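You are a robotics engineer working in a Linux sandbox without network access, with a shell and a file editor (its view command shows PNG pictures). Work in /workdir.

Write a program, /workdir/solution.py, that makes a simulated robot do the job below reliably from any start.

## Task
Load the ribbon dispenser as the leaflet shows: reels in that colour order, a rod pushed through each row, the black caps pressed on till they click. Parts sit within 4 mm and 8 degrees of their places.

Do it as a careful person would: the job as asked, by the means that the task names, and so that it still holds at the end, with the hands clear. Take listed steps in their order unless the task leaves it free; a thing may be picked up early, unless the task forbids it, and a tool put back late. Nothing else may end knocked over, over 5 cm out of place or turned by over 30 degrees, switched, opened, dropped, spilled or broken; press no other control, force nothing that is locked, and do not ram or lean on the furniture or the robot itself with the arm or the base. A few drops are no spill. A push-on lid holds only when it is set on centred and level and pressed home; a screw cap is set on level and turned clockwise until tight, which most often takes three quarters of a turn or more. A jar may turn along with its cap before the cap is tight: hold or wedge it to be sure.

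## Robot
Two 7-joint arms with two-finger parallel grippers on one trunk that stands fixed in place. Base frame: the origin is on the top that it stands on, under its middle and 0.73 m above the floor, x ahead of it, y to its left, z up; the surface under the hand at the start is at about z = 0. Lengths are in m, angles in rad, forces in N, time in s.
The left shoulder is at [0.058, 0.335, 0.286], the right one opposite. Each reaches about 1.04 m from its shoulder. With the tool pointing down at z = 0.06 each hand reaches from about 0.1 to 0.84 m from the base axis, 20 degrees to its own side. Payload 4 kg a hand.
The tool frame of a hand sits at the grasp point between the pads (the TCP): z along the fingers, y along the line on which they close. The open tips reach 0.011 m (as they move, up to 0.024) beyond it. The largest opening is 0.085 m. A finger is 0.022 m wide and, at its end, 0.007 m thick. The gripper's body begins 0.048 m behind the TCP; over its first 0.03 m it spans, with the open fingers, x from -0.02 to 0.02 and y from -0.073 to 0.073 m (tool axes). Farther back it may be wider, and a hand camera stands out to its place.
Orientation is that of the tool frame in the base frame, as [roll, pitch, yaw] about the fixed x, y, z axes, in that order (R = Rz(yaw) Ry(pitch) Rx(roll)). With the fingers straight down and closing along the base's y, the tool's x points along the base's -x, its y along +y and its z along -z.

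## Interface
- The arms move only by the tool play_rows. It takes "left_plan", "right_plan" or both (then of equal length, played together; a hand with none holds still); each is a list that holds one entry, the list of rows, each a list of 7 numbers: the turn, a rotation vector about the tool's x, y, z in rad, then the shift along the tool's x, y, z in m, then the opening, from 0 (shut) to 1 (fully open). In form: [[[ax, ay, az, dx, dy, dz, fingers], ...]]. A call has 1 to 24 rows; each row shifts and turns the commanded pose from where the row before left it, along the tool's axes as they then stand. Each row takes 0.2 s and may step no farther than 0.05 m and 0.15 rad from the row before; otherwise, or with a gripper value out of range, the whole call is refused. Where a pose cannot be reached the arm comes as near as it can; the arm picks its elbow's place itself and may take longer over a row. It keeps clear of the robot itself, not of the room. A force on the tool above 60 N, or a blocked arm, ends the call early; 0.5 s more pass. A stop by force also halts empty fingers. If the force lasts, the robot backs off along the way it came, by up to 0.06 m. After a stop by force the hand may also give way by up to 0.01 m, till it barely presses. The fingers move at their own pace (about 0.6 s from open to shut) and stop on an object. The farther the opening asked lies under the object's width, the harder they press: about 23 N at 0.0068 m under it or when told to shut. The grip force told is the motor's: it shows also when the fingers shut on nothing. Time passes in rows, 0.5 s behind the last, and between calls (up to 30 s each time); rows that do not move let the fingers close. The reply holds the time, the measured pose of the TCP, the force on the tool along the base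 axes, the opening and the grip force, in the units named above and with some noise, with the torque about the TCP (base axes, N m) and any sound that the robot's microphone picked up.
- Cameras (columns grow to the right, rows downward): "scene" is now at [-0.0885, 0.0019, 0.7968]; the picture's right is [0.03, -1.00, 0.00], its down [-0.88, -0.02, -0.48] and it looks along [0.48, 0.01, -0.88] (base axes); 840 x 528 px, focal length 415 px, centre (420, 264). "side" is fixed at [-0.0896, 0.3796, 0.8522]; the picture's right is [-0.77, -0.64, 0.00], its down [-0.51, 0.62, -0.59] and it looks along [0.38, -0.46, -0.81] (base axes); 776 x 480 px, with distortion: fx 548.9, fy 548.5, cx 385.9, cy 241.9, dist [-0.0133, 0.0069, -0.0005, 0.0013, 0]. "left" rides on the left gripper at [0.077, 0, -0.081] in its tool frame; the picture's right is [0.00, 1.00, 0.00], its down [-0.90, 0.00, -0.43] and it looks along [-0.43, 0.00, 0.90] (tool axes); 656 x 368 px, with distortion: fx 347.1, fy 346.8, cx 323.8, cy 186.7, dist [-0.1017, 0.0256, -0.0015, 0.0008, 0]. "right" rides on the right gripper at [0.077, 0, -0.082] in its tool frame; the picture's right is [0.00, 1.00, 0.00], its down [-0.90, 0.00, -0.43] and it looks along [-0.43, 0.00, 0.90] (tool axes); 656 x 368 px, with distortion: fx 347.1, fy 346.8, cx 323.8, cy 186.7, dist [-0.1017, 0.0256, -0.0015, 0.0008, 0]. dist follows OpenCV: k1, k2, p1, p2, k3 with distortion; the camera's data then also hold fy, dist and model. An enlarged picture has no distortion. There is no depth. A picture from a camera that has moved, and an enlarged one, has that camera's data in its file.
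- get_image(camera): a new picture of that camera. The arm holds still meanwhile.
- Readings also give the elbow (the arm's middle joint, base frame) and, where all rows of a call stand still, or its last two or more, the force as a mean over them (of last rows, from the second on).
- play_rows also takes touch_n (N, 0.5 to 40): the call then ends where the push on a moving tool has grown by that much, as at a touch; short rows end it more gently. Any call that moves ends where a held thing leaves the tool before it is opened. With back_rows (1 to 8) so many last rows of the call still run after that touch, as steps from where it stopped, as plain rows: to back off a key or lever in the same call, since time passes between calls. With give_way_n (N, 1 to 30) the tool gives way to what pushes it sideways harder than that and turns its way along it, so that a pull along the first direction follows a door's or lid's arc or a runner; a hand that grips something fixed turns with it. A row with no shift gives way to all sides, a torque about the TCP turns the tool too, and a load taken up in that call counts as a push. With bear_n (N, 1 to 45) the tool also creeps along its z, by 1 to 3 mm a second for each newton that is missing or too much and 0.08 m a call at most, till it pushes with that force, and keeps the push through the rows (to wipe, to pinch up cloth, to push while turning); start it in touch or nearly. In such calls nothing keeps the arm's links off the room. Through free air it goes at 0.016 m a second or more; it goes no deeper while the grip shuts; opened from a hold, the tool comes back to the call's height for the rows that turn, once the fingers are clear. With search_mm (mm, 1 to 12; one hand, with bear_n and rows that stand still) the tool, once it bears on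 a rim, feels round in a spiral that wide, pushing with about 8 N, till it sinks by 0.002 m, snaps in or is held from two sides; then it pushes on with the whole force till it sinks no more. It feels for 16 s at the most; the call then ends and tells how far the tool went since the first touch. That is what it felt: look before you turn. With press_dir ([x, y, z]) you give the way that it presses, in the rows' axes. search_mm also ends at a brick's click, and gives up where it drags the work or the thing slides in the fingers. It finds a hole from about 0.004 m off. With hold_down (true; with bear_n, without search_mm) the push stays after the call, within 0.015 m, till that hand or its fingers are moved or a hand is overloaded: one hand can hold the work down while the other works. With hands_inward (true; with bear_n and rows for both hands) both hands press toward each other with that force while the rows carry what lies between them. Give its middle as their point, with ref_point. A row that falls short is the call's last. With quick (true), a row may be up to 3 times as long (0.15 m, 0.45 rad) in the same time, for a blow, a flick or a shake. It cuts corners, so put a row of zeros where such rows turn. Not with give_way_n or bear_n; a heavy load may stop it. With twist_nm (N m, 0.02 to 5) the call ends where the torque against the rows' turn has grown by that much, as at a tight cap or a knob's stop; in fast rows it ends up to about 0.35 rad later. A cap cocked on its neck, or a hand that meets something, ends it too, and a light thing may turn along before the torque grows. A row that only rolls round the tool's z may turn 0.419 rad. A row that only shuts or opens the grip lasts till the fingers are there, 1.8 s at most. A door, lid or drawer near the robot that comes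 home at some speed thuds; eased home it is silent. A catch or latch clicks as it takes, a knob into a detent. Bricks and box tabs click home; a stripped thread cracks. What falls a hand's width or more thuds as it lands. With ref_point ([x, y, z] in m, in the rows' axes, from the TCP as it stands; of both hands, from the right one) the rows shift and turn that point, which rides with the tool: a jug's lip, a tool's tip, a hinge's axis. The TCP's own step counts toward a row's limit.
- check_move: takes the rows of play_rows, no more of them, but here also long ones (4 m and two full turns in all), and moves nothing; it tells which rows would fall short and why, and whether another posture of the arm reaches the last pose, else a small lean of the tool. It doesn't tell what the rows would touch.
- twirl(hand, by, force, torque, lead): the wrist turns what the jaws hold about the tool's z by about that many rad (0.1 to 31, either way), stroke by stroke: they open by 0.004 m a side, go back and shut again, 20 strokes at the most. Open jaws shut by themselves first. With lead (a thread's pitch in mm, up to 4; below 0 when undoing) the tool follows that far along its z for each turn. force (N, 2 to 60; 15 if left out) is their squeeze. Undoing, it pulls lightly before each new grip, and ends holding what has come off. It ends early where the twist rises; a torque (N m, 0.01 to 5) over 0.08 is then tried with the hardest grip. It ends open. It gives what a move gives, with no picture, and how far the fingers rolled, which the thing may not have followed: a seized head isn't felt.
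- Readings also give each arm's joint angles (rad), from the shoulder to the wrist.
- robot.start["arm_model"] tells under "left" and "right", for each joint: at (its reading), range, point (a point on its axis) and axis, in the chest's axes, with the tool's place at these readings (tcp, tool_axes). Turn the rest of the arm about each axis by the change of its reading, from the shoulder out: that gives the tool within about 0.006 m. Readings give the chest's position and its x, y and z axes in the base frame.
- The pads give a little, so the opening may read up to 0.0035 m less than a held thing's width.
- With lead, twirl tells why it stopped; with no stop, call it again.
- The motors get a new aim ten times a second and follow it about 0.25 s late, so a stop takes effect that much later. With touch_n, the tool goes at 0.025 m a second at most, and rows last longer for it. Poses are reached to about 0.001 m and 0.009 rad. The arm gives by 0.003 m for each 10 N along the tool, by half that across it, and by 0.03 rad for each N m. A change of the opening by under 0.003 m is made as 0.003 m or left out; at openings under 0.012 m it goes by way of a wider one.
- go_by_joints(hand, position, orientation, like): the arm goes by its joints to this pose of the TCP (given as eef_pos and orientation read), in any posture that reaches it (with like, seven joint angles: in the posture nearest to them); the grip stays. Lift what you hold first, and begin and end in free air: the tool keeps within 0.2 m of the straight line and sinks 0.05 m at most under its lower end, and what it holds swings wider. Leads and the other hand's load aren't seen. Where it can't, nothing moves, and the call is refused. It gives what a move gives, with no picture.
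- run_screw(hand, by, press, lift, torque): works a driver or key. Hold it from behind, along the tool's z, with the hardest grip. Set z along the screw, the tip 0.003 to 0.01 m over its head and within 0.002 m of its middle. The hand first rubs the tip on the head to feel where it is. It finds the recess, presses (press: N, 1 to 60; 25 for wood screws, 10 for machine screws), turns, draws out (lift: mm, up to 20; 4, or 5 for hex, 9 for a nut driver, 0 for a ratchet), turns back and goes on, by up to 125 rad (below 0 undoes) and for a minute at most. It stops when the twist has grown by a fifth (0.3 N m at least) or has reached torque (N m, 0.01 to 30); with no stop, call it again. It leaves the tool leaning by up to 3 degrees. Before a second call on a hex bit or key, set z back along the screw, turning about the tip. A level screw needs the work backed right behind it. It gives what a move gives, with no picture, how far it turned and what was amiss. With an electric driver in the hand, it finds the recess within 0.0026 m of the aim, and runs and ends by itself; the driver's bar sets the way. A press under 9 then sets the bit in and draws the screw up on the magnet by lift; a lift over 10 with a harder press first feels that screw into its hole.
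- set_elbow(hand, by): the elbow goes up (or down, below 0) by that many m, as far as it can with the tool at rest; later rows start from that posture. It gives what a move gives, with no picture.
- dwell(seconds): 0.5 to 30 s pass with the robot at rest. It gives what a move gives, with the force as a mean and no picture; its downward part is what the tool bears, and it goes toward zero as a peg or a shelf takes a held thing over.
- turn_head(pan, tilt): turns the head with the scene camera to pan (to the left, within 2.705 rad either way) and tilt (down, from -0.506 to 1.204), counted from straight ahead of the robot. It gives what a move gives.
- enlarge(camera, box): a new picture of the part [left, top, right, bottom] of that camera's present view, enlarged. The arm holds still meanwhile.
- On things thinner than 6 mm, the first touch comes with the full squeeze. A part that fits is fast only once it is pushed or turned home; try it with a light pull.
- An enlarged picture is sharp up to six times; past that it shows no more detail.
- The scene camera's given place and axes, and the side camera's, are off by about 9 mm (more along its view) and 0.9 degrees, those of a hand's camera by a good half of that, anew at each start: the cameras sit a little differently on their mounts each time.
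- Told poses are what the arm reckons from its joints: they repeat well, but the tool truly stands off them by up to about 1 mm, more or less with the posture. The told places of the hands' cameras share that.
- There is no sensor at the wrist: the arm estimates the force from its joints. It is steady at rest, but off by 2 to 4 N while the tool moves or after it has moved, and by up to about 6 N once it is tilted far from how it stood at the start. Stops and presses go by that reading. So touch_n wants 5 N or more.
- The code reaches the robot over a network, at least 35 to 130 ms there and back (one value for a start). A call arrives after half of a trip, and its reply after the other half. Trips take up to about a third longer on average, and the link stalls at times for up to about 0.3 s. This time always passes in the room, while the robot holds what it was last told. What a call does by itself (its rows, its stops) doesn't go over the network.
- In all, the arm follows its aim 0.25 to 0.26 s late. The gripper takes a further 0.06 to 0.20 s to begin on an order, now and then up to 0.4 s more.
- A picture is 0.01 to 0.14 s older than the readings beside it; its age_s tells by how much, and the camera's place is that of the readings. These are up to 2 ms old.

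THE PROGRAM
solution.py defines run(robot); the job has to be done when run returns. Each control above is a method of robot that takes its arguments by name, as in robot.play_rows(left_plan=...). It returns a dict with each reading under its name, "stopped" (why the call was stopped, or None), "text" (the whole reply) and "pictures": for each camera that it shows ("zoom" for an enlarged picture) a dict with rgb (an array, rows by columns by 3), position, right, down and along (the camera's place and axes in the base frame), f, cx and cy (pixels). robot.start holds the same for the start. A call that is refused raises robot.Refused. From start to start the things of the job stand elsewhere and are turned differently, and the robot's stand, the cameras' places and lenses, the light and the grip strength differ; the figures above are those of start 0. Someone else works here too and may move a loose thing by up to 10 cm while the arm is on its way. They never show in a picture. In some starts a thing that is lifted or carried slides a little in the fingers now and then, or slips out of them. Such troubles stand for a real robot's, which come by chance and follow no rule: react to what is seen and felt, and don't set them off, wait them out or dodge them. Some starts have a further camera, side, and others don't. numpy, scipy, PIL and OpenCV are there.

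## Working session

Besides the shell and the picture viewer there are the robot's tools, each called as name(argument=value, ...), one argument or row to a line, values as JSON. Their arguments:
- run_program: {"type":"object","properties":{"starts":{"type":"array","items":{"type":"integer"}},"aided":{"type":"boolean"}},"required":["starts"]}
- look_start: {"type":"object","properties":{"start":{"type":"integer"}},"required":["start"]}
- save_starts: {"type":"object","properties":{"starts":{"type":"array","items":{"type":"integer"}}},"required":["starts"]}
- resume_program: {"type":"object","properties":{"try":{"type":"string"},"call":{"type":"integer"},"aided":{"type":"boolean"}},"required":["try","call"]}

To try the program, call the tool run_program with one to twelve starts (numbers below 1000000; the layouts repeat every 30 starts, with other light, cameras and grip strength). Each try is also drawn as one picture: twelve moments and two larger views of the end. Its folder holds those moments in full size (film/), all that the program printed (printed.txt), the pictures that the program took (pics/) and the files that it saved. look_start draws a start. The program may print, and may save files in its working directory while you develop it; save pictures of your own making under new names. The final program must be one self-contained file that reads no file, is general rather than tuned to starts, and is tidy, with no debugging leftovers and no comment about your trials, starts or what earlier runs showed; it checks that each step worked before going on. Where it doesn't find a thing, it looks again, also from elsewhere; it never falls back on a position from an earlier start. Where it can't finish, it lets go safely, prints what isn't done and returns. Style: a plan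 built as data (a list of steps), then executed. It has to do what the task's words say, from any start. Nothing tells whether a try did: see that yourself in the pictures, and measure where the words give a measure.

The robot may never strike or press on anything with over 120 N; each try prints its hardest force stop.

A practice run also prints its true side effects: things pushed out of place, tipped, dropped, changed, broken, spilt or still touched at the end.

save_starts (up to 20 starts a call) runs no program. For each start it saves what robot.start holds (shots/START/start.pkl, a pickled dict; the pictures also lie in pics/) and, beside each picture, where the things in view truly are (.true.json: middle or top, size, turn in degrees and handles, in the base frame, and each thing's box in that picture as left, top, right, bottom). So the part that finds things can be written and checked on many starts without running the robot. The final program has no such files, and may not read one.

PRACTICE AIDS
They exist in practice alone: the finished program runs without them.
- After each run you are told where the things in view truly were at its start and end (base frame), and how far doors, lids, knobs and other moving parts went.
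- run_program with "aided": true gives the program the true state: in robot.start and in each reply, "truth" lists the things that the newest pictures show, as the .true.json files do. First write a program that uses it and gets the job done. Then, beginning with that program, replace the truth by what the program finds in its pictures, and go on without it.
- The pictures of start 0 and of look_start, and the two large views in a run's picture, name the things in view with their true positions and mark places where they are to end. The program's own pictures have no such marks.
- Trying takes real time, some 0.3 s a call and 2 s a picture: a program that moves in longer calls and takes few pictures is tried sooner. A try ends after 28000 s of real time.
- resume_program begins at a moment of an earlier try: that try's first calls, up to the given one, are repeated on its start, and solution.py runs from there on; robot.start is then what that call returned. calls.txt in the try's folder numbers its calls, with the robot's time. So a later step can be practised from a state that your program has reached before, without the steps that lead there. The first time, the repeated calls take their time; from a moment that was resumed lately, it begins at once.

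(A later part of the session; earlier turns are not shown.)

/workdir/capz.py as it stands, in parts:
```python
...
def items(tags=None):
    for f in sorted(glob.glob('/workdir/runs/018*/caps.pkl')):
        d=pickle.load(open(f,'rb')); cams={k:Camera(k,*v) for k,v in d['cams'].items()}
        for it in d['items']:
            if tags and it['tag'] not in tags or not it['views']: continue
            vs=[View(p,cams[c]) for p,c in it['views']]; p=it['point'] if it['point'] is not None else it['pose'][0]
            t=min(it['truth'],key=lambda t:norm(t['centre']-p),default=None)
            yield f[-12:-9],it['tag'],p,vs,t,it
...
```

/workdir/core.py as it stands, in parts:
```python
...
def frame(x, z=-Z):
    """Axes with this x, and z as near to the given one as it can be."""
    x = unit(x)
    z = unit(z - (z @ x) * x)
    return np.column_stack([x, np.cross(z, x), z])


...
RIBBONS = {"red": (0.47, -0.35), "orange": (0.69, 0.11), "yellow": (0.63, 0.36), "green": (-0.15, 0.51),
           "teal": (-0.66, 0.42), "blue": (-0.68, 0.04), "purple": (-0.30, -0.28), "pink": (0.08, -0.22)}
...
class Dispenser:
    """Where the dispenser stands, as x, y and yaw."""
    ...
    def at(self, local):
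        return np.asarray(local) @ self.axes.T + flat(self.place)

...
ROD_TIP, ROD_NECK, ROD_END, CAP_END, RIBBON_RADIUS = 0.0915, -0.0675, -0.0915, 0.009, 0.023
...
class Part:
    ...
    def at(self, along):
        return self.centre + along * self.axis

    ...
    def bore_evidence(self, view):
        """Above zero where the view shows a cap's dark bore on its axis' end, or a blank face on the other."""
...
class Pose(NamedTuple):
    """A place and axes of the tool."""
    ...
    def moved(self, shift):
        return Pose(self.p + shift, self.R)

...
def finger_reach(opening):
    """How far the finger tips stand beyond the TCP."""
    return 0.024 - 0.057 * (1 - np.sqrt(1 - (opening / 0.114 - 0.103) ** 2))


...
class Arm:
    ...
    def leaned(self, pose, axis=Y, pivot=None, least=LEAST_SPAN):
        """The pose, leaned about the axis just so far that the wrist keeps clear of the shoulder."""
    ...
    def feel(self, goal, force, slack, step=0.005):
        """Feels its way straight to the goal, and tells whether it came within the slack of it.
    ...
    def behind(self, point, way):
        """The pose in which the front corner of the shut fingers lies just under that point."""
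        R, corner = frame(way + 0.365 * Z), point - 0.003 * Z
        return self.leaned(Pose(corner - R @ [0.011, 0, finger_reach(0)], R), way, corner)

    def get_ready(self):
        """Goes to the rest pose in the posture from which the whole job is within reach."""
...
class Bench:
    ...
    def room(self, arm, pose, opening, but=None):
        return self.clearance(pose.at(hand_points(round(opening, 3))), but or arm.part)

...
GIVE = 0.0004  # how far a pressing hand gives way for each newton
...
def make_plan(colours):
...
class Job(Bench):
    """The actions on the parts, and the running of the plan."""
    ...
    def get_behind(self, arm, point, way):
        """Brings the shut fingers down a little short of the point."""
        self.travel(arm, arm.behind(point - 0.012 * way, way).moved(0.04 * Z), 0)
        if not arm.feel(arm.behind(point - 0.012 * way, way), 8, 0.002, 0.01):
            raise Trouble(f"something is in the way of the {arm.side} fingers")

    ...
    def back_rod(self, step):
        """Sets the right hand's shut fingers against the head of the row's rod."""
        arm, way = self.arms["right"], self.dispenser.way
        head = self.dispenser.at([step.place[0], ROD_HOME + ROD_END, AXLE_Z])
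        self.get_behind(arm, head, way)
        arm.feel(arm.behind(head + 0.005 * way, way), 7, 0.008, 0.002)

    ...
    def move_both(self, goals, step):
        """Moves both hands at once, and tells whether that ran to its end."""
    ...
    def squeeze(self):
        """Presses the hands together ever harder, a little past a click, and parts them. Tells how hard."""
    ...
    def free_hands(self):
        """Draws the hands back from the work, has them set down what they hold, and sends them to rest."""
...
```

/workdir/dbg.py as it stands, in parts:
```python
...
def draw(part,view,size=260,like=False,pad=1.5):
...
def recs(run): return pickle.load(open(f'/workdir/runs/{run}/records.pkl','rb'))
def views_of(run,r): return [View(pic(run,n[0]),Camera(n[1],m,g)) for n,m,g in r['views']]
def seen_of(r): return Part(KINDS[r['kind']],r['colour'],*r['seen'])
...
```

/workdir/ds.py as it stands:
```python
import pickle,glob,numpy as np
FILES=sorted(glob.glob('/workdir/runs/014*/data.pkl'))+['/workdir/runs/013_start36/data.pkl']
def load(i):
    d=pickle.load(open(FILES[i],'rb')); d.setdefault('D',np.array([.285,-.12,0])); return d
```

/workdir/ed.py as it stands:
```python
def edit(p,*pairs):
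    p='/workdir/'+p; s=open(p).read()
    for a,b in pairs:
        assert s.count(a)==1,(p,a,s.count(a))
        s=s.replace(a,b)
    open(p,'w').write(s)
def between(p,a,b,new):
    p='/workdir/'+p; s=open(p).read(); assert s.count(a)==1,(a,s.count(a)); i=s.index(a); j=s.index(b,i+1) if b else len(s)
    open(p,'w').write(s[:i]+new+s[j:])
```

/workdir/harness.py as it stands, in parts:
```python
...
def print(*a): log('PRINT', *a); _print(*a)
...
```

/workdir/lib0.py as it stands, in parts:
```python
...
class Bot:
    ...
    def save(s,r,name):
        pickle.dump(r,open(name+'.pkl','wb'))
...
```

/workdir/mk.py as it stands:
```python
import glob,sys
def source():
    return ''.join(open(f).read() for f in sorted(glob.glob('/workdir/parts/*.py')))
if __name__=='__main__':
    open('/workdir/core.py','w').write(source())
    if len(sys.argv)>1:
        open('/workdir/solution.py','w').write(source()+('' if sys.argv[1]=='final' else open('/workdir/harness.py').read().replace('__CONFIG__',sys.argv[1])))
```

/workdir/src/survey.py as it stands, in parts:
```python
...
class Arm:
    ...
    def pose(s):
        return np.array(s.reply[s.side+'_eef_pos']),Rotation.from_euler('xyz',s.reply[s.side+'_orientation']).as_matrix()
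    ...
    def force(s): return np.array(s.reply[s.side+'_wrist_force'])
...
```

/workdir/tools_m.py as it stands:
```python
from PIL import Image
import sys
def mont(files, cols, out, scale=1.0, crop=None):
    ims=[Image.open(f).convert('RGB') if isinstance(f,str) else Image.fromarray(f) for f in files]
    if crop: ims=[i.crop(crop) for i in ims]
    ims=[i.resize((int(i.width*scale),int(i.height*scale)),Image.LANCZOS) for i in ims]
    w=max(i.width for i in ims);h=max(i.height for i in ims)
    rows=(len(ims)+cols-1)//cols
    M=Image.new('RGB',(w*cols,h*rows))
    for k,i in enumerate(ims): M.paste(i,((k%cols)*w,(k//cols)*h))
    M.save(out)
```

resume_program(
  try="020_start17",
  call=393,
  aided=true,
)

```text
start 17: the program crashed; ended at 676 s after 0 calls; force stops 0; side effects: none; picture: runs/021_start17/film.png
truly, at the start (base frame, m): green ribbon reel middle [0.242, 0.296, 0.036], turned 0.0 degrees; teal ribbon reel middle [0.337, 0.14, 0.036], turned 0.0 degrees; blue ribbon reel middle [0.242, 0.192, 0.036], turned 0.0 degrees; purple ribbon reel middle [0.337, 0.244, 0.036], turned 0.0 degrees; wooden rod middle [0.203, -0.238, 0.027], turned -157.0 degrees; pink ribbon reel middle [0.242, 0.244, 0.036], turned 0.0 degrees; red ribbon reel middle [0.337, 0.296, 0.036], turned 0.0 degrees; orange ribbon reel middle [0.242, 0.14, 0.036], turned 0.0 degrees; yellow ribbon reel middle [0.337, 0.192, 0.036], turned 0.0 degrees; wooden rod middle [0.161, -0.238, 0.027], turned -157.0 degrees; black end cap middle [0.172, 0.104, 0.022], turned 0.0 degrees; black end cap middle [0.172, 0.159, 0.022], turned 0.0 degrees; ribbon leaflet middle [0.553, 0.059, 0.133], turned -90.0 degrees; ribbon dispenser middle [0.285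, -0.02, 0.036], turned -90.0 degrees; ribbon work board middle [0.275, -0.02, 0.013], turned -90.0 degrees
truly, at the end (base frame, m): green ribbon reel middle [0.245, 0.028, 0.042], turned 180.0 degrees; teal ribbon reel middle [0.245, -0.004, 0.042], turned 0.0 degrees; blue ribbon reel middle [0.245, -0.036, 0.042], turned 0.0 degrees; purple ribbon reel middle [0.245, -0.067, 0.042], turned 0.0 degrees; wooden rod middle [0.324, -0.025, 0.041], turned -180.0 degrees; pink ribbon reel middle [0.325, 0.028, 0.042], turned -180.0 degrees; red ribbon reel middle [0.325, -0.004, 0.042], turned 0.0 degrees; orange ribbon reel middle [0.325, -0.035, 0.042], turned 0.0 degrees; yellow ribbon reel middle [0.325, -0.067, 0.042], turned 0.0 degrees; wooden rod middle [0.244, -0.026, 0.041], turned -180.0 degrees; black end cap middle [0.324, 0.064, 0.041], turned 180.0 degrees; black end cap middle [0.244, 0.063, 0.041], turned -177.0 degrees
~~~~~~~~~~^^^^^^^^^^^^^^^
  File "<frozen runpy>", line 294, in run_path
  File "<frozen runpy>", line 98, in _run_module_code
  File "<frozen runpy>", line 88, in _run_code
  File "solution.py", line 1528, in <module>
    MODEL={"left": {"at": [0.05009, 0.14451, 0.40579, 1.62403, -0.05725, 1.38597, -2.77926], "range": [[-3.05433, 3.05433], [-2.19911, 2.19911], [-3.05433, 3.05433], [0.03491, 2.53073], [-3.05433, 3.05433], [-2.04204, 2.04204], [-3.05433, 3.05433]], "point": [[0.06, 0.33, -0.1283], [0.0603, 0.3354, 0.0], [0.0908, 0.3402, 0.2082], [0.1233, 0.3327, 0.4161], [0.317, 0.3994, 0.3772], [0.4144, 0.4362, 0.3576], [0.4143, 0.4361, 0.1902]], "axis": [[0.0, 0.0, -1.0], [0.05, 0.9987, 0.0], [0.1438, -0.0072, 0.9896], [-0.3441, 0.9372, 0.0568], [0.9189, 0.3486, -0.1846], [-0.3546, 0.935, 0.0007], [-0.001, 0.0003, -1.0]], "slides":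 [false, false, false, false, false, false, false], "tcp": [0.4141, 0.4361, 0.0481], "tool_axes": [[-1.0, -0.0001, 0.001], [-0.0001, 1.0, 0.0003], [-0.001, 0.0003, -1.0]]}, "right": {"at": [0.85259, 0.40195, 0.01728, 1.33238, -0.00698, 1.40604, 2.30593], "range": [[-3.05433, 3.05433], [-2.19911, 2.19911], [-3.05433, 3.05433], [0.03491, 2.53073], [-3.05433, 3.05433], [-2.04204, 2.04204], [-3.05433, 3.05433]], "point": [[0.06, -0.33, -0.1283], [0.064, -0.3335, 0.0], [0.123, -0.2758, 0.1936], [0.1724, -0.2095, 0.3872], [0.3056, -0.0527, 0.3533], [0.3756, 0.0249, 0.336], [0.3756, 0.0252, 0.1686]], "axis": [[0.0, 0.0, 1.0], [-0.753, 0.658, 0.0], [-0.2574, -0.2946, -0.9203], [-0.7425, 0.6699, -0.0067], [-0.6618, -0.7318, 0.1627], [-0.7417, 0.6707, 0.0001], [-0.0008, -0.001, 1.0]], "slides": [false, false, false, false, false, false, false], "tcp": [0.3757, 0.0254, 0.0265], "tool_axes": [[-1.0, 0.0, -0.0008], [0.0, 1.0, 0.001], [0.0008, 0.001, -1.0]]}}
                                                                                                                                                                                                                                                                                                                                                                                                                                                                                                                                                                                                                                                   ^^^^^
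NameError: name 'false' is not defined. Did you mean: 'False'?
```

```bash
cd /workdir && sed -i 's/false/False/g' model.txt && cat core.py model.txt exp_tail.py > solution.py
```

```text
(no output)
```

resume_program(
  try="020_start17",
  call=393,
  aided=true,
)

```text
start 17: the program ran to its end; ended at 714 s after 30 calls; force stops 0; side effects: none; picture: runs/022_start17/film.png
truly, at the start (base frame, m): green ribbon reel middle [0.242, 0.296, 0.036], turned 0.0 degrees; teal ribbon reel middle [0.337, 0.14, 0.036], turned 0.0 degrees; blue ribbon reel middle [0.242, 0.192, 0.036], turned 0.0 degrees; purple ribbon reel middle [0.337, 0.244, 0.036], turned 0.0 degrees; wooden rod middle [0.203, -0.238, 0.027], turned -157.0 degrees; pink ribbon reel middle [0.242, 0.244, 0.036], turned 0.0 degrees; red ribbon reel middle [0.337, 0.296, 0.036], turned 0.0 degrees; orange ribbon reel middle [0.242, 0.14, 0.036], turned 0.0 degrees; yellow ribbon reel middle [0.337, 0.192, 0.036], turned 0.0 degrees; wooden rod middle [0.161, -0.238, 0.027], turned -157.0 degrees; black end cap middle [0.172, 0.104, 0.022], turned 0.0 degrees; black end cap middle [0.172, 0.159, 0.022], turned 0.0 degrees; ribbon leaflet middle [0.553, 0.059, 0.133], turned -90.0 degrees; ribbon dispenser middle [0.285, -0.02, 0.036], turned -90.0 degrees; ribbon work board middle [0.275, -0.02, 0.013], turned -90.0 degrees
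truly, at the end (base frame, m): green ribbon reel middle [0.245, 0.028, 0.042], turned 180.0 degrees; teal ribbon reel middle [0.245, -0.003, 0.042], turned 0.0 degrees; blue ribbon reel middle [0.245, -0.035, 0.042], turned 0.0 degrees; purple ribbon reel middle [0.245, -0.067, 0.042], turned 0.0 degrees; wooden rod middle [0.325, -0.024, 0.041], turned 180.0 degrees; pink ribbon reel middle [0.325, 0.028, 0.042], turned -180.0 degrees; red ribbon reel middle [0.325, -0.003, 0.042], turned 0.0 degrees; orange ribbon reel middle [0.325, -0.035, 0.042], turned 0.0 degrees; yellow ribbon reel middle [0.325, -0.067, 0.042], turned 0.0 degrees; wooden rod middle [0.244, -0.026, 0.041], turned -180.0 degrees; black end cap middle [0.325, 0.064, 0.041], turned 180.0 degrees; black end cap middle [0.245, 0.07, 0.021], turned -109.0 degrees
about the base axes)', 'truth': [{'name': 'green ribbon reel', 'centre': [0.245, 0.028, 0.042], 'size': [0.048, 0.048, 0.02], 'yaw': 180.0, 'tilt': 90, 'foot_top_z': [0.009, 0.075]}, {'name': 'teal ribbon reel', 'centre': [0.245, -0.004, 0.042], 'size': [0.048, 0.048, 0.02], 'yaw': 0.0, 'tilt': 90, 'foot_top_z': [0.014, 0.07]}, {'name': 'blue ribbon reel', 'centre': [0.245, -0.036, 0.042], 'size': [0.048, 0.048, 0.02], 'yaw': 0.0, 'tilt': 90, 'foot_top_z': [0.014, 0.07]}, {'name': 'purple ribbon reel', 'centre': [0.245, -0.067, 0.042], 'size': [0.048, 0.048, 0.02], 'yaw': 0.0, 'tilt': 90, 'foot_top_z': [0.014, 0.07]}, {'name': 'wooden rod', 'centre': [0.324, -0.025, 0.041], 'size': [0.02, 0.02, 0.183], 'yaw': -180.0, 'tilt': 90, 'foot_top_z': [0.027, 0.055]}, {'name': 'pink ribbon reel', 'centre': [0.325, 0.028, 0.042], 'size': [0.048, 0.048, 0.02], 'yaw': -180.0, 'tilt': 90, 'foot_top_z': [0.014, 0.07]}, {'name': 'red ribbon reel', 'centre':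 [0.325, -0.004, 0.042], 'size': [0.048, 0.048, 0.02], 'yaw': 0.0, 'tilt': 90, 'foot_top_z': [0.014, 0.07]}, {'name': 'orange ribbon reel', 'centre': [0.325, -0.035, 0.042], 'size': [0.048, 0.048, 0.02], 'yaw': 0.0, 'tilt': 90, 'foot_top_z': [0.014, 0.07]}, {'name': 'yellow ribbon reel', 'centre': [0.325, -0.067, 0.042], 'size': [0.048, 0.048, 0.02], 'yaw': 0.0, 'tilt': 90, 'foot_top_z': [0.014, 0.07]}, {'name': 'wooden rod', 'centre': [0.244, -0.026, 0.041], 'size': [0.02, 0.02, 0.183], 'yaw': -180.0, 'tilt': 90, 'foot_top_z': [0.027, 0.055]}, {'name': 'black end cap', 'centre': [0.324, 0.064, 0.041], 'size': [0.02, 0.019, 0.018], 'yaw': 180.0, 'tilt': 90, 'foot_top_z': [0.03, 0.052]}, {'name': 'black end cap', 'centre': [0.244, 0.063, 0.041], 'size': [0.02, 0.019, 0.018], 'yaw': -177.0, 'tilt': 91, 'foot_top_z': [0.027, 0.055]}]}
w 0.0192 [1.9 2.6 0.3] [242.7  68.6  62.4]
-0.04 0 [ 1.9  2.3 -0.9] [243.   69.6  62.4]
-0.04 1 [1.1 1.5 0.2] [242.8  70.5  62.3]
-0.04 2 [ 0.6  2.1 -0.2] [243.   71.7  62.4]
-0.04 3 [ 0.9  3.3 -1.3] [242.8  72.7  62.5]
-0.04 4 [-0.3  0.7  0.3] [243.1  73.6  62.5]
-0.04 5 [0.8 0.3 0.5] [243.2  74.5  62.4]
-0.04 6 [ 1.7 -0.1  0.3] [243.2  75.4  62.5]
w 0.0196 [1.9 0.7 1.1] [324.3  68.5  61.4]
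0.04 0 [2.  0.6 1. ] [324.3  68.4  61.4]
0.04 1 [ 0.9 -1.3  0.7] [324.4  68.6  61.4]
0.04 2 [ 0.8 -2.6 -0.4] [324.6  68.8  62.2]
0.04 3 [ 1.5 -3.7 -0.5] [324.2  68.9  62.5]
0.04 4 [ 1.  -3.9 -0.2] [324.6  69.   62.1]
0.04 5 [ 2.4 -8.7  0.9] [324.5  69.1  62.4]
0.04 6 [ 0.9 -9.6 -0.8] [324.9  69.2  62.4]
```

```bash
cd /workdir && cat > t20.py <<'E'
from dbg import *
run='020_start17'; R=recs(run); ims=[]
for r in R:
    ns=[v[0][0] for v in r['views']]
    if r['kind']=='cap' and ns[0] in (324,350,366,398,415) and r['who']!='match':
        s=seen_of(r)
        for v in views_of(run,r):
            ims.append(draw(s,v,300,pad=1.8)); print(ns,r['who'],round(s.bore_evidence(v),3),s.axis.round(2))
Image.fromarray(np.vstack([np.hstack((ims+[0*ims[0]])[k:k+5]) for k in (0,5)])).save('v/a.png')
E
python3 t20.py; grep -v "^w \|^-\?0.04" runs/022_start17/printed.txt | sed "s/'truth.*//" | cut -c1-900
```

```text
[324, 327] inspect 0.036 [-0. -1.  0.]
[324, 327] inspect 0.033 [-0. -1.  0.]
[350, 353] inspect 0.007 [-0.1  1.   0.1]
[350, 353] inspect 0.005 [-0.1  1.   0.1]
[366] check_hold 0.113 [-0.  -1.  -0.1]
[398, 401] inspect 0.001 [0.  0.9 0.3]
[398, 401] inspect 0.001 [0.  0.9 0.3]
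[415, 418] inspect 0.002 [0.  0.9 0.3]
[415, 418] inspect 0.001 [0.  0.9 0.3]
True
{'stopped': None, 'text': 'every row is in reach', 'every row is in reach': '', 
{'stopped': None, 'text': 'left hand would fall short: row 1 (row 1: joint 4 at its end (1 is at the shoulder); short by 0.106 m and 0.0 rad; no clear posture reaches the last pose from here; it does with the tool turned by [0.0, 0.262, 0.0] rad about the base axes)', 'left hand would fall short': 'row 1 (row 1: joint 4 at its end (1 is at the shoulder); short by 0.106 m and 0.0 rad; no clear posture reaches the last pose from here; it does with the tool turned by [0.0, 0.262, 0.0] rad about the base axes)', 
```

View /workdir/v/a.png

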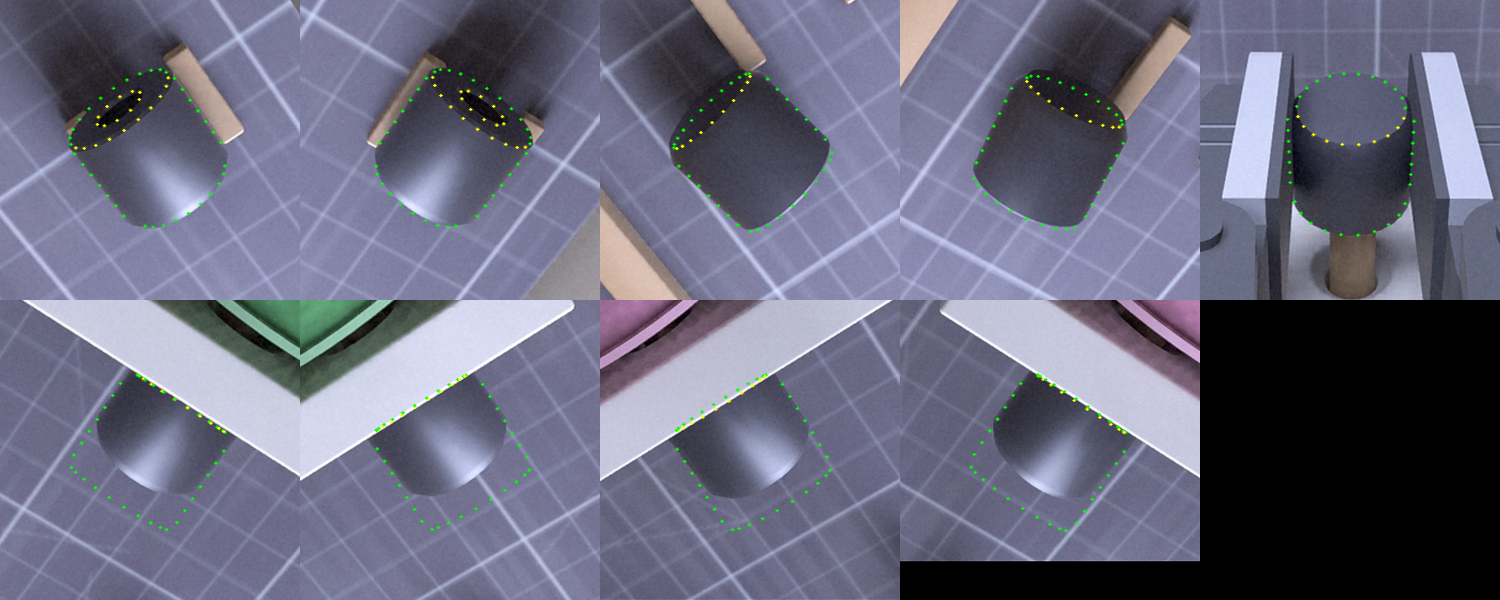

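```bash
cd /workdir && cat > exp_tail.py <<'E'

np.set_printoptions(precision=1, suppress=True, linewidth=200)
_both = Job.move_both
OUT=[]
def both(s, goals, step):
    r = _both(s, goals, step); L, R = s.arms['left'], s.arms['right']; OUT.append('%d:%.0f/%.0f:%.1f'%(L.clicked, L.force[1], -R.force[1], (L.pose.p[1]- R.pose.p[1]) * 1000)); return r
Job.move_both = both
PRESSES=range(10,29,3)
def run(robot):
    job = Job(robot); job.dispenser = Dispenser([0.2843,-0.0208,0]); L = job.arms['left']; R = job.arms['right']
    step=make_plan(list(RIBBONS))[-1]; way=Y
    for dx,dz in ((0,0),(0,0.003),(0,0.006),(0,-0.003)):
        job.back_rod(step); home=job.dispenser.at(step.place+CAP_END*Y+[dx,0,dz])
        job.get_behind(L,home+0.003*Y,-Y); L.feel(L.behind(home,-Y),8,0.008,0.002)
        OUT.clear(); job.squeeze(); print(dx,dz,*OUT)
        if L.clicked: break
    job.free_hands()
E
cat core.py exp_tail.py > solution.py
```

```text
(no output)
```

resume_program(
  try="020_start17",
  call=393,
)

```text
start 17: the program ran to its end; ended at 762 s after 49 calls; force stops 0; side effects: none; picture: runs/023_start17/film.png
truly, at the start (base frame, m): green ribbon reel middle [0.242, 0.296, 0.036], turned 0.0 degrees; teal ribbon reel middle [0.337, 0.14, 0.036], turned 0.0 degrees; blue ribbon reel middle [0.242, 0.192, 0.036], turned 0.0 degrees; purple ribbon reel middle [0.337, 0.244, 0.036], turned 0.0 degrees; wooden rod middle [0.203, -0.238, 0.027], turned -157.0 degrees; pink ribbon reel middle [0.242, 0.244, 0.036], turned 0.0 degrees; red ribbon reel middle [0.337, 0.296, 0.036], turned 0.0 degrees; orange ribbon reel middle [0.242, 0.14, 0.036], turned 0.0 degrees; yellow ribbon reel middle [0.337, 0.192, 0.036], turned 0.0 degrees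; wooden rod middle [0.161, -0.238, 0.027], turned -157.0 degrees; black end cap middle [0.172, 0.104, 0.022], turned 0.0 degrees; black end cap middle [0.172, 0.159, 0.022], turned 0.0 degrees; ribbon leaflet middle [0.553, 0.059, 0.133], turned -90.0 degrees; ribbon dispenser middle [0.285, -0.02, 0.036], turned -90.0 degrees; ribbon work board middle [0.275, -0.02, 0.013], turned -90.0 degrees
truly, at the end (base frame, m): green ribbon reel middle [0.245, 0.028, 0.042], turned 180.0 degrees; teal ribbon reel middle [0.245, -0.003, 0.042], turned 0.0 degrees; blue ribbon reel middle [0.245, -0.035, 0.042], turned 0.0 degrees; purple ribbon reel middle [0.245, -0.066, 0.042], turned 0.0 degrees; wooden rod middle [0.324, -0.024, 0.041], turned -180.0 degrees; pink ribbon reel middle [0.324, 0.028, 0.042], turned -180.0 degrees; red ribbon reel middle [0.325, -0.003, 0.042], turned 0.0 degrees; orange ribbon reel middle [0.325, -0.035, 0.042], turned 0.0 degrees; yellow ribbon reel middle [0.325, -0.067, 0.042], turned 0.0 degrees; wooden rod middle [0.244, -0.024, 0.041], turned -180.0 degrees; black end cap middle [0.324, 0.064, 0.041], turned 180.0 degrees; black end cap middle [0.244, 0.064, 0.041], turned -180.0 degrees
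0 0 0:9/9:224.8 0:11/11:224.6 0:15/15:224.3 0:18/18:224.1 0:22/23:223.9 0:24/25:223.8 0:29/28:223.6 0:3/4:224.7 0:2/-2:274.6
0 0.003 0:10/6:225.5 0:14/12:225.1 0:15/15:225.0 0:19/20:224.7 0:21/22:224.6 0:26/25:224.4 0:28/27:224.2 0:4/2:225.3 0:1/-2:274.4
0 0.006 0:12/9:225.0 0:13/12:224.6 0:16/15:224.7 1:19/18:224.4 1:22/23:224.3 1:4/2:225.1 1:1/-3:273.8
```

```bash
cd /workdir && cat > exp_tail.py <<'E'

np.set_printoptions(precision=1, suppress=True, linewidth=200)
def run(robot):
    job = Job(robot); job.dispenser = Dispenser([0.2843,-0.0208,0]); L = job.arms['left']; R = job.arms['right']
    step=make_plan(list(RIBBONS))[-1]; way=Y
    def say(tag): print(tag,int(L.clicked),L.force,R.force,'%.1f'%((L.pose.p[1]-R.pose.p[1])*1000),L.pose.p*1000)
    job.back_rod(step); home=job.dispenser.at(step.place+CAP_END*Y+[0,0,0.003])
    job.get_behind(L,home+0.003*Y,-Y); L.feel(L.behind(home,-Y),8,0.008,0.002)
    ways={L:-Y,R:Y}
    for force in (10,13,16,19,22,22):
        job.move_both({arm: arm.aim.moved(GIVE*np.clip(force+arm.force@w,0,7)*w) for arm,w in ways.items()},0.004)
    say('pressed')
    base=L.aim
    for off in (Z*.001,Z*.002,-Z*.001,-Z*.002,X*.001,X*.002,-X*.001,-X*.002):
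        if L.clicked: break
        job.move_both({L:base.moved(off),R:R.aim},0.004); say(off*1000)
    for d in (0,0.025): job.move_both({arm: arm.pose.moved(-d*w) for arm,w in ways.items()},0.01)
    job.free_hands()
E
cat core.py exp_tail.py > solution.py
```

```text
(no output)
```

resume_program(
  try="020_start17",
  call=393,
)

```text
start 17: the program ran to its end; ended at 713 s after 20 calls; force stops 0; side effects: none; picture: runs/024_start17/film.png
truly, at the start (base frame, m): green ribbon reel middle [0.242, 0.296, 0.036], turned 0.0 degrees; teal ribbon reel middle [0.337, 0.14, 0.036], turned 0.0 degrees; blue ribbon reel middle [0.242, 0.192, 0.036], turned 0.0 degrees; purple ribbon reel middle [0.337, 0.244, 0.036], turned 0.0 degrees; wooden rod middle [0.203, -0.238, 0.027], turned -157.0 degrees; pink ribbon reel middle [0.242, 0.244, 0.036], turned 0.0 degrees; red ribbon reel middle [0.337, 0.296, 0.036], turned 0.0 degrees; orange ribbon reel middle [0.242, 0.14, 0.036], turned 0.0 degrees; yellow ribbon reel middle [0.337, 0.192, 0.036], turned 0.0 degrees; wooden rod middle [0.161, -0.238, 0.027], turned -157.0 degrees; black end cap middle [0.172, 0.104, 0.022], turned 0.0 degrees; black end cap middle [0.172, 0.159, 0.022], turned 0.0 degrees; ribbon leaflet middle [0.553, 0.059, 0.133], turned -90.0 degrees; ribbon dispenser middle [0.285, -0.02, 0.036], turned -90.0 degrees; ribbon work board middle [0.275, -0.02, 0.013], turned -90.0 degrees
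truly, at the end (base frame, m): green ribbon reel middle [0.245, 0.028, 0.042], turned 180.0 degrees; teal ribbon reel middle [0.245, -0.004, 0.042], turned 0.0 degrees; blue ribbon reel middle [0.245, -0.035, 0.042], turned 0.0 degrees; purple ribbon reel middle [0.245, -0.067, 0.042], turned 0.0 degrees; wooden rod middle [0.324, -0.024, 0.041], turned -180.0 degrees; pink ribbon reel middle [0.324, 0.028, 0.042], turned -180.0 degrees; red ribbon reel middle [0.325, -0.004, 0.042], turned 0.0 degrees; orange ribbon reel middle [0.325, -0.035, 0.042], turned 0.0 degrees; yellow ribbon reel middle [0.325, -0.067, 0.042], turned 0.0 degrees; wooden rod middle [0.244, -0.025, 0.041], turned 180.0 degrees; black end cap middle [0.324, 0.064, 0.041], turned 180.0 degrees; black end cap middle [0.244, 0.064, 0.041], turned -177.0 degrees
pressed 1 [ 1.8 21.2  4.8] [  2.6 -22.4   4.5] 224.4 [245.2  90.7  60.6]
```

```bash
cd /workdir && sed -i 's/+\[0,0,0.003\])/+[0,0,0.0])/' exp_tail.py && cat core.py exp_tail.py > solution.py
```

```text
(no output)
```

resume_program(
  try="020_start17",
  call=393,
)

```text
start 17: the program ran to its end; ended at 722 s after 28 calls; force stops 0; side effects: none; picture: runs/025_start17/film.png
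truly, at the start (base frame, m): green ribbon reel middle [0.242, 0.296, 0.036], turned 0.0 degrees; teal ribbon reel middle [0.337, 0.14, 0.036], turned 0.0 degrees; blue ribbon reel middle [0.242, 0.192, 0.036], turned 0.0 degrees; purple ribbon reel middle [0.337, 0.244, 0.036], turned 0.0 degrees; wooden rod middle [0.203, -0.238, 0.027], turned -157.0 degrees; pink ribbon reel middle [0.242, 0.244, 0.036], turned 0.0 degrees; red ribbon reel middle [0.337, 0.296, 0.036], turned 0.0 degrees; orange ribbon reel middle [0.242, 0.14, 0.036], turned 0.0 degrees; yellow ribbon reel middle [0.337, 0.192, 0.036], turned 0.0 degrees; wooden rod middle [0.161, -0.238, 0.027], turned -157.0 degrees; black end cap middle [0.172, 0.104, 0.022], turned 0.0 degrees; black end cap middle [0.172, 0.159, 0.022], turned 0.0 degrees; ribbon leaflet middle [0.553, 0.059, 0.133], turned -90.0 degrees; ribbon dispenser middle [0.285, -0.02, 0.036], turned -90.0 degrees; ribbon work board middle [0.275, -0.02, 0.013], turned -90.0 degrees
truly, at the end (base frame, m): green ribbon reel middle [0.245, 0.028, 0.042], turned 180.0 degrees; teal ribbon reel middle [0.245, -0.003, 0.042], turned 0.0 degrees; blue ribbon reel middle [0.245, -0.035, 0.042], turned 0.0 degrees; purple ribbon reel middle [0.245, -0.067, 0.042], turned 0.0 degrees; wooden rod middle [0.324, -0.024, 0.041], turned -180.0 degrees; pink ribbon reel middle [0.324, 0.028, 0.042], turned -180.0 degrees; red ribbon reel middle [0.325, -0.003, 0.042], turned 0.0 degrees; orange ribbon reel middle [0.325, -0.035, 0.042], turned 0.0 degrees; yellow ribbon reel middle [0.325, -0.067, 0.042], turned 0.0 degrees; wooden rod middle [0.244, -0.024, 0.041], turned 180.0 degrees; black end cap middle [0.324, 0.064, 0.041],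 turned 180.0 degrees; black end cap middle [0.244, 0.064, 0.041], turned -172.0 degrees
pressed 0 [ 2.7 22.   3.3] [  3.2 -24.    1.7] 223.9 [245.2  90.3  56.9]
[0. 0. 1.] 0 [ 2.7 22.1  3.2] [  3.1 -23.9   2.1] 223.9 [245.2  90.3  56.9]
[0. 0. 2.] 0 [ 3.1 22.3  1.5] [  3.2 -23.6   2. ] 223.8 [244.7  90.2  57.6]
[-0. -0. -1.] 0 [ 2.6 22.8  6.6] [  2.9 -23.7   2.4] 223.7 [245.3  90.1  56.9]
[-0. -0. -2.] 0 [ 3.3 23.3  8.4] [  2.7 -23.9   2.9] 223.7 [245.2  90.1  56.8]
[1. 0. 0.] 0 [ 2.1 22.2  3.7] [  2.7 -23.9   2.8] 223.7 [245.3  90.1  56.9]
[2. 0. 0.] 0 [ 1.1 22.3  3.6] [  2.5 -23.8   3. ] 223.7 [245.5  90.1  56.9]
[-1. -0. -0.] 0 [ 3.2 21.5  3.7] [  2.8 -23.8   2.8] 223.7 [245.   90.1  57. ]
[-2. -0. -0.] 0 [ 3.7 21.5  3.9] [  2.6 -23.9   3. ] 223.7 [244.8  90.1  57.2]
```

```bash
cd /workdir && python3 - <<'E'
from ed import *
between('parts/f_arm.py','    def behind(self, point, way):','    def get_ready(self):','''    def behind(self, point, way):
        """The pose in which the shut fingers push that way on the point.

        The left ones lie flat on it, which keeps a cap square. The right ones lean back to leave them room.
        """
        lean, overlap = (0, 0.009) if self.side == "left" else (0.365, 0.003)
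        R = frame(way + lean * Z)
        return self.leaned(Pose(point - overlap * Z - R @ [0.011, 0, finger_reach(0)], R), way, point)

''')
E
python3 mk.py
cat > exp_tail.py <<'E'

np.set_printoptions(precision=1, suppress=True, linewidth=200)
_both = Job.move_both
OUT=[]
def both(s, goals, step):
    r = _both(s, goals, step); L, R = s.arms['left'], s.arms['right']; OUT.append('%d:%.0f/%.0f:%.1f'%(L.clicked, L.force[1], -R.force[1], (L.pose.p[1]- R.pose.p[1]) * 1000)); return r
Job.move_both = both
PRESSES=range(10,29,3)
def run(robot):
    job = Job(robot); job.dispenser = Dispenser([0.2843,-0.0208,0]); L = job.arms['left']; R = job.arms['right']
    step=make_plan(list(RIBBONS))[-1]; way=Y
    for dx,dz in ((0,0),(0,0.003),(0,-0.003)):
        job.back_rod(step); home=job.dispenser.at(step.place+CAP_END*Y+[dx,0,dz])
        job.get_behind(L,home+0.003*Y,-Y); L.feel(L.behind(home,-Y),8,0.008,0.002); print(L.clicked,L.force,L.pose.p*1000)
        OUT.clear(); job.squeeze(); print(dx,dz,*OUT)
        if L.clicked: break
    job.free_hands()
E
cat core.py exp_tail.py > solution.py
```

```text
(no output)
```

resume_program(
  try="020_start17",
  call=393,
)

```text
start 17: the program ran to its end; ended at 712 s after 19 calls; force stops 0; side effects: none; picture: runs/026_start17/film.png
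truly, at the start (base frame, m): green ribbon reel middle [0.242, 0.296, 0.036], turned 0.0 degrees; teal ribbon reel middle [0.337, 0.14, 0.036], turned 0.0 degrees; blue ribbon reel middle [0.242, 0.192, 0.036], turned 0.0 degrees; purple ribbon reel middle [0.337, 0.244, 0.036], turned 0.0 degrees; wooden rod middle [0.203, -0.238, 0.027], turned -157.0 degrees; pink ribbon reel middle [0.242, 0.244, 0.036], turned 0.0 degrees; red ribbon reel middle [0.337, 0.296, 0.036], turned 0.0 degrees; orange ribbon reel middle [0.242, 0.14, 0.036], turned 0.0 degrees; yellow ribbon reel middle [0.337, 0.192, 0.036], turned 0.0 degrees; wooden rod middle [0.161, -0.238, 0.027], turned -157.0 degrees; black end cap middle [0.172, 0.104, 0.022], turned 0.0 degrees; black end cap middle [0.172, 0.159, 0.022], turned 0.0 degrees; ribbon leaflet middle [0.553, 0.059, 0.133], turned -90.0 degrees; ribbon dispenser middle [0.285, -0.02, 0.036], turned -90.0 degrees; ribbon work board middle [0.275, -0.02, 0.013], turned -90.0 degrees
truly, at the end (base frame, m): green ribbon reel middle [0.245, 0.028, 0.042], turned 180.0 degrees; teal ribbon reel middle [0.245, -0.004, 0.042], turned 0.0 degrees; blue ribbon reel middle [0.245, -0.035, 0.042], turned 0.0 degrees; purple ribbon reel middle [0.245, -0.067, 0.042], turned 0.0 degrees; wooden rod middle [0.324, -0.024, 0.041], turned -180.0 degrees; pink ribbon reel middle [0.324, 0.028, 0.042], turned -180.0 degrees; red ribbon reel middle [0.325, -0.004, 0.042], turned 0.0 degrees; orange ribbon reel middle [0.325, -0.035, 0.042], turned 0.0 degrees; yellow ribbon reel middle [0.325, -0.067, 0.042], turned 0.0 degrees; wooden rod middle [0.244, -0.025, 0.041], turned 180.0 degrees; black end cap middle [0.324, 0.064, 0.041],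 turned 180.0 degrees; black end cap middle [0.244, 0.064, 0.041], turned 180.0 degrees
False [2.1 5.5 0.8] [243.9  83.3  56.6]
0 0 0:10/7:218.0 0:13/11:217.8 0:15/16:217.5 1:18/19:217.3 1:20/22:217.2 1:4/-0:218.2 1:-0/-2:266.9
```

```bash
cd /workdir && awk '/DROP purple/{p=1} p' runs/020_start3/log.txt | grep -v 'shows_done.*True' | cut -c1-170 | head -16; python3 -c "
from PIL import Image
im=Image.open('runs/020_start2/film.png'); print(im.size); w,h=im.size; im.crop((0,int(h*.6),w,h)).resize((1400,int(h*.4*1400/w))).save('v/a.png')"
```

```text
   DROP purple near
   TROUBLE call 117 the purple reel slipped out of the fingers goal [295.5  32.3 110.4] off [-0.2  0.1 -0.2] joints [0.85, 0.43, -0.2, 2.1, 0.4, 0.59, 0.22] 
PRINT purple reel of the near row: the purple reel slipped out of the fingers
   fit [120] scene 0.64 [335.   79.7  -0.4] 
STEP purple reel of the near row try 2 call 121 t 212.3 real 195 cpu 37
   inspect [123, 125] purple reel score 0.52 at [296.   28.2  59.8] axis [-0.01, -0.99, -0.15] err [ 1.  -3.8 17.8] true yaw -180.0 tilt 90
   feel left 128 calls 1 True [-0.3 -0.3 -0.3] F [-3.1  1.   2.5] w 66.0
   TROUBLE call 130 the left arm fell short of its aim goal [293.3  26.4  72.4] off [-5.6 -3.7 15.7] joints [1.0, 0.54, -0.17, 2.01, 0.52, 0.71, 0.05] 
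PRINT purple reel of the near row: the left arm fell short of its aim
   TROUBLE call 131 the left arm fell short of its aim goal [277.8  15.6 136.6] off [  5.5   3.6 -15.6] joints [0.99, 0.48, -0.2, 1.97, 0.47, 0.81, 0.09] 
PRINT Once more: the left arm fell short of its aim
   fit [134] scene 0.67 [335.3  79.4   3.4] 
STEP purple reel of the near row try 3 call 135 t 238.9 real 218 cpu 43
   inspect [137, 139] purple reel score 0.56 at [293.7  36.4  38.5] axis [0.03, -0.99, -0.16] err [-1.3  4.4 -3.5] true yaw -179.0 tilt 90
   feel left 142 calls 1 True [ 0.1  0.2 -0.5] F [-1.2  0.3  2.6] w 66.4
   fit [145] scene 0.49 [334.6  79.3  -0.1] ([0.335, 0.08, 0.036], -90.0)
(1280, 1000)
```

View /workdir/v/a.png

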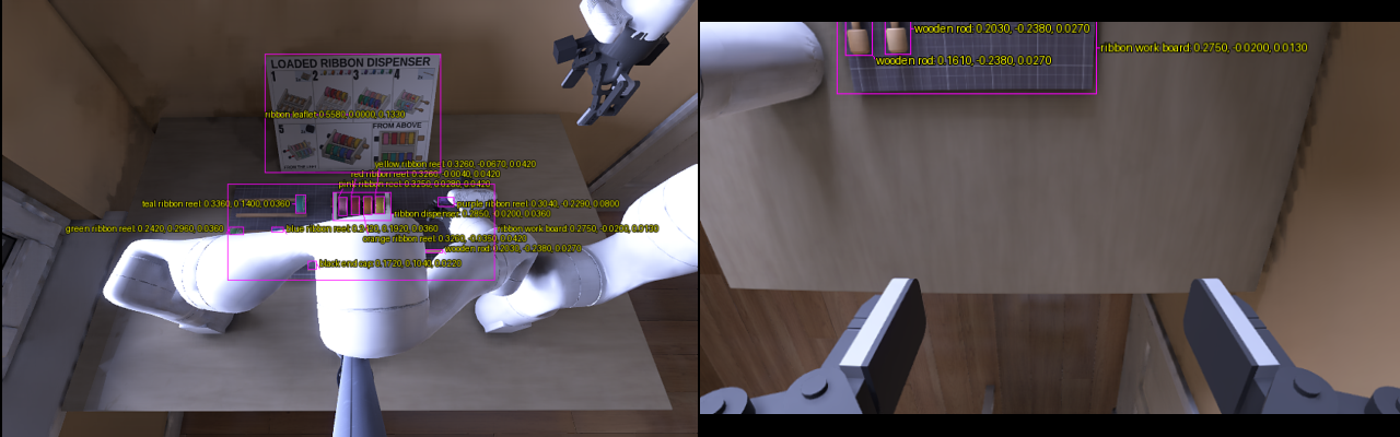

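```bash
cd /workdir && cat t11.py | head -30; grep -h -B6 -A1 "slipped" runs/01[6-9]_start1/log.txt | grep -v shows_done | cut -c1-150 | head -30
```

```text
from dbg import *
import ds,time
cal=pickle.load(open('cal.pkl','rb'))
class R: Refused=KeyError
r=R(); r.start=pickle.load(open(f'shots/0/start.pkl','rb'))
i=2; d=ds.load(i); cams,Ds=cal[i]; D=d['D']; b=Job(r); b.dispenser=Ds['left']; b.leaflet=Leaflet(View(d['scene'],cams['scene']))
vs=[View(d[k],cams['scene']) for k in('z_left','z_right')]
b.parts=[s.part for s in make_plan(list(RIBBONS))]; b.survey(vs); print(D,[(str(p),None if p.centre is None else np.round((p.centre-D)*1000).tolist()) for p in b.parts[7:]])
for part,ax in((b.parts[0],X),(b.parts[0],unit(X+Z*.7)),(b.parts[0],Z),(b.parts[8],X),(b.parts[8],-X),(b.parts[10],X),(b.parts[10],Z)):
    arm=b.arms[part.kind.hand]; arm.aim=arm.rest; arm.part=part; arm.hold=Part(part.kind,part.colour,part.kind.depth*Z,ax); t=time.time()
    O=sorted(b.resting_poses(arm),key=lambda o:o[0])
    for c,pose in O:
        if arm.reaches(pose) and b.room(arm,pose,part.kind.opening)>-.001: h=arm.held(pose); print(part,ax,len(O),round(c,2),(h.centre-D)*1000,h.axis,round(pose.tilt,2),round(time.time()-t,1)); break
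    else: print(part,ax,len(O),'none')
STEP purple reel of the near row try 1 call 104 t 179.4 real 102 cpu 25
   inspect [106, 108] purple reel score 0.56 at [387.3 294.1  34.4] axis [-0.0, -1.0, 0.0] err [ 0.3  0.1 -1.6] true yaw 0.0 tilt 90
   feel left 111 calls 1 True [ 0.6 -0.2 -0.1] F [ 0.5  0.2 -0.3] w 66.4
   fit [114] scene 0.74 [335.2  29.7   1.6] ([0.335, 0.03, 0.036], -90.0)
   call 115 heard None stopped stopped in row 7 (left hand): the held thing left the tool; the commanded pose is now the measured one
PRINT purple reel of the near row: the purple reel slipped out of the fingers
   fit [118] scene 0.73 [335.2  29.7   1.4] 
--
STEP green reel of the near row try 1 call 174 t 291.0 real 165 cpu 39
   inspect [176, 178] green reel score 0.60 at [292.4 345.9  35.9] axis [0.0, -1.0, -0.0] err [ 0.4 -0.1 -0.1] true yaw 0.0 tilt 90
   feel left 181 calls 1 True [-0.8 -0.2 -0.5] F [ 0.5  0.1 -0.3] w 65.9
   fit [184] scene 0.67 [335.3  29.5   2.8] ([0.335, 0.03, 0.036], -90.0)
   call 185 heard None stopped stopped in row 13 (left hand): the held thing left the tool; the commanded pose is now the measured one
PRINT green reel of the near row: the green reel slipped out of the fingers
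   fit [189] scene 0.67 [335.3  29.5   3. ] 
```

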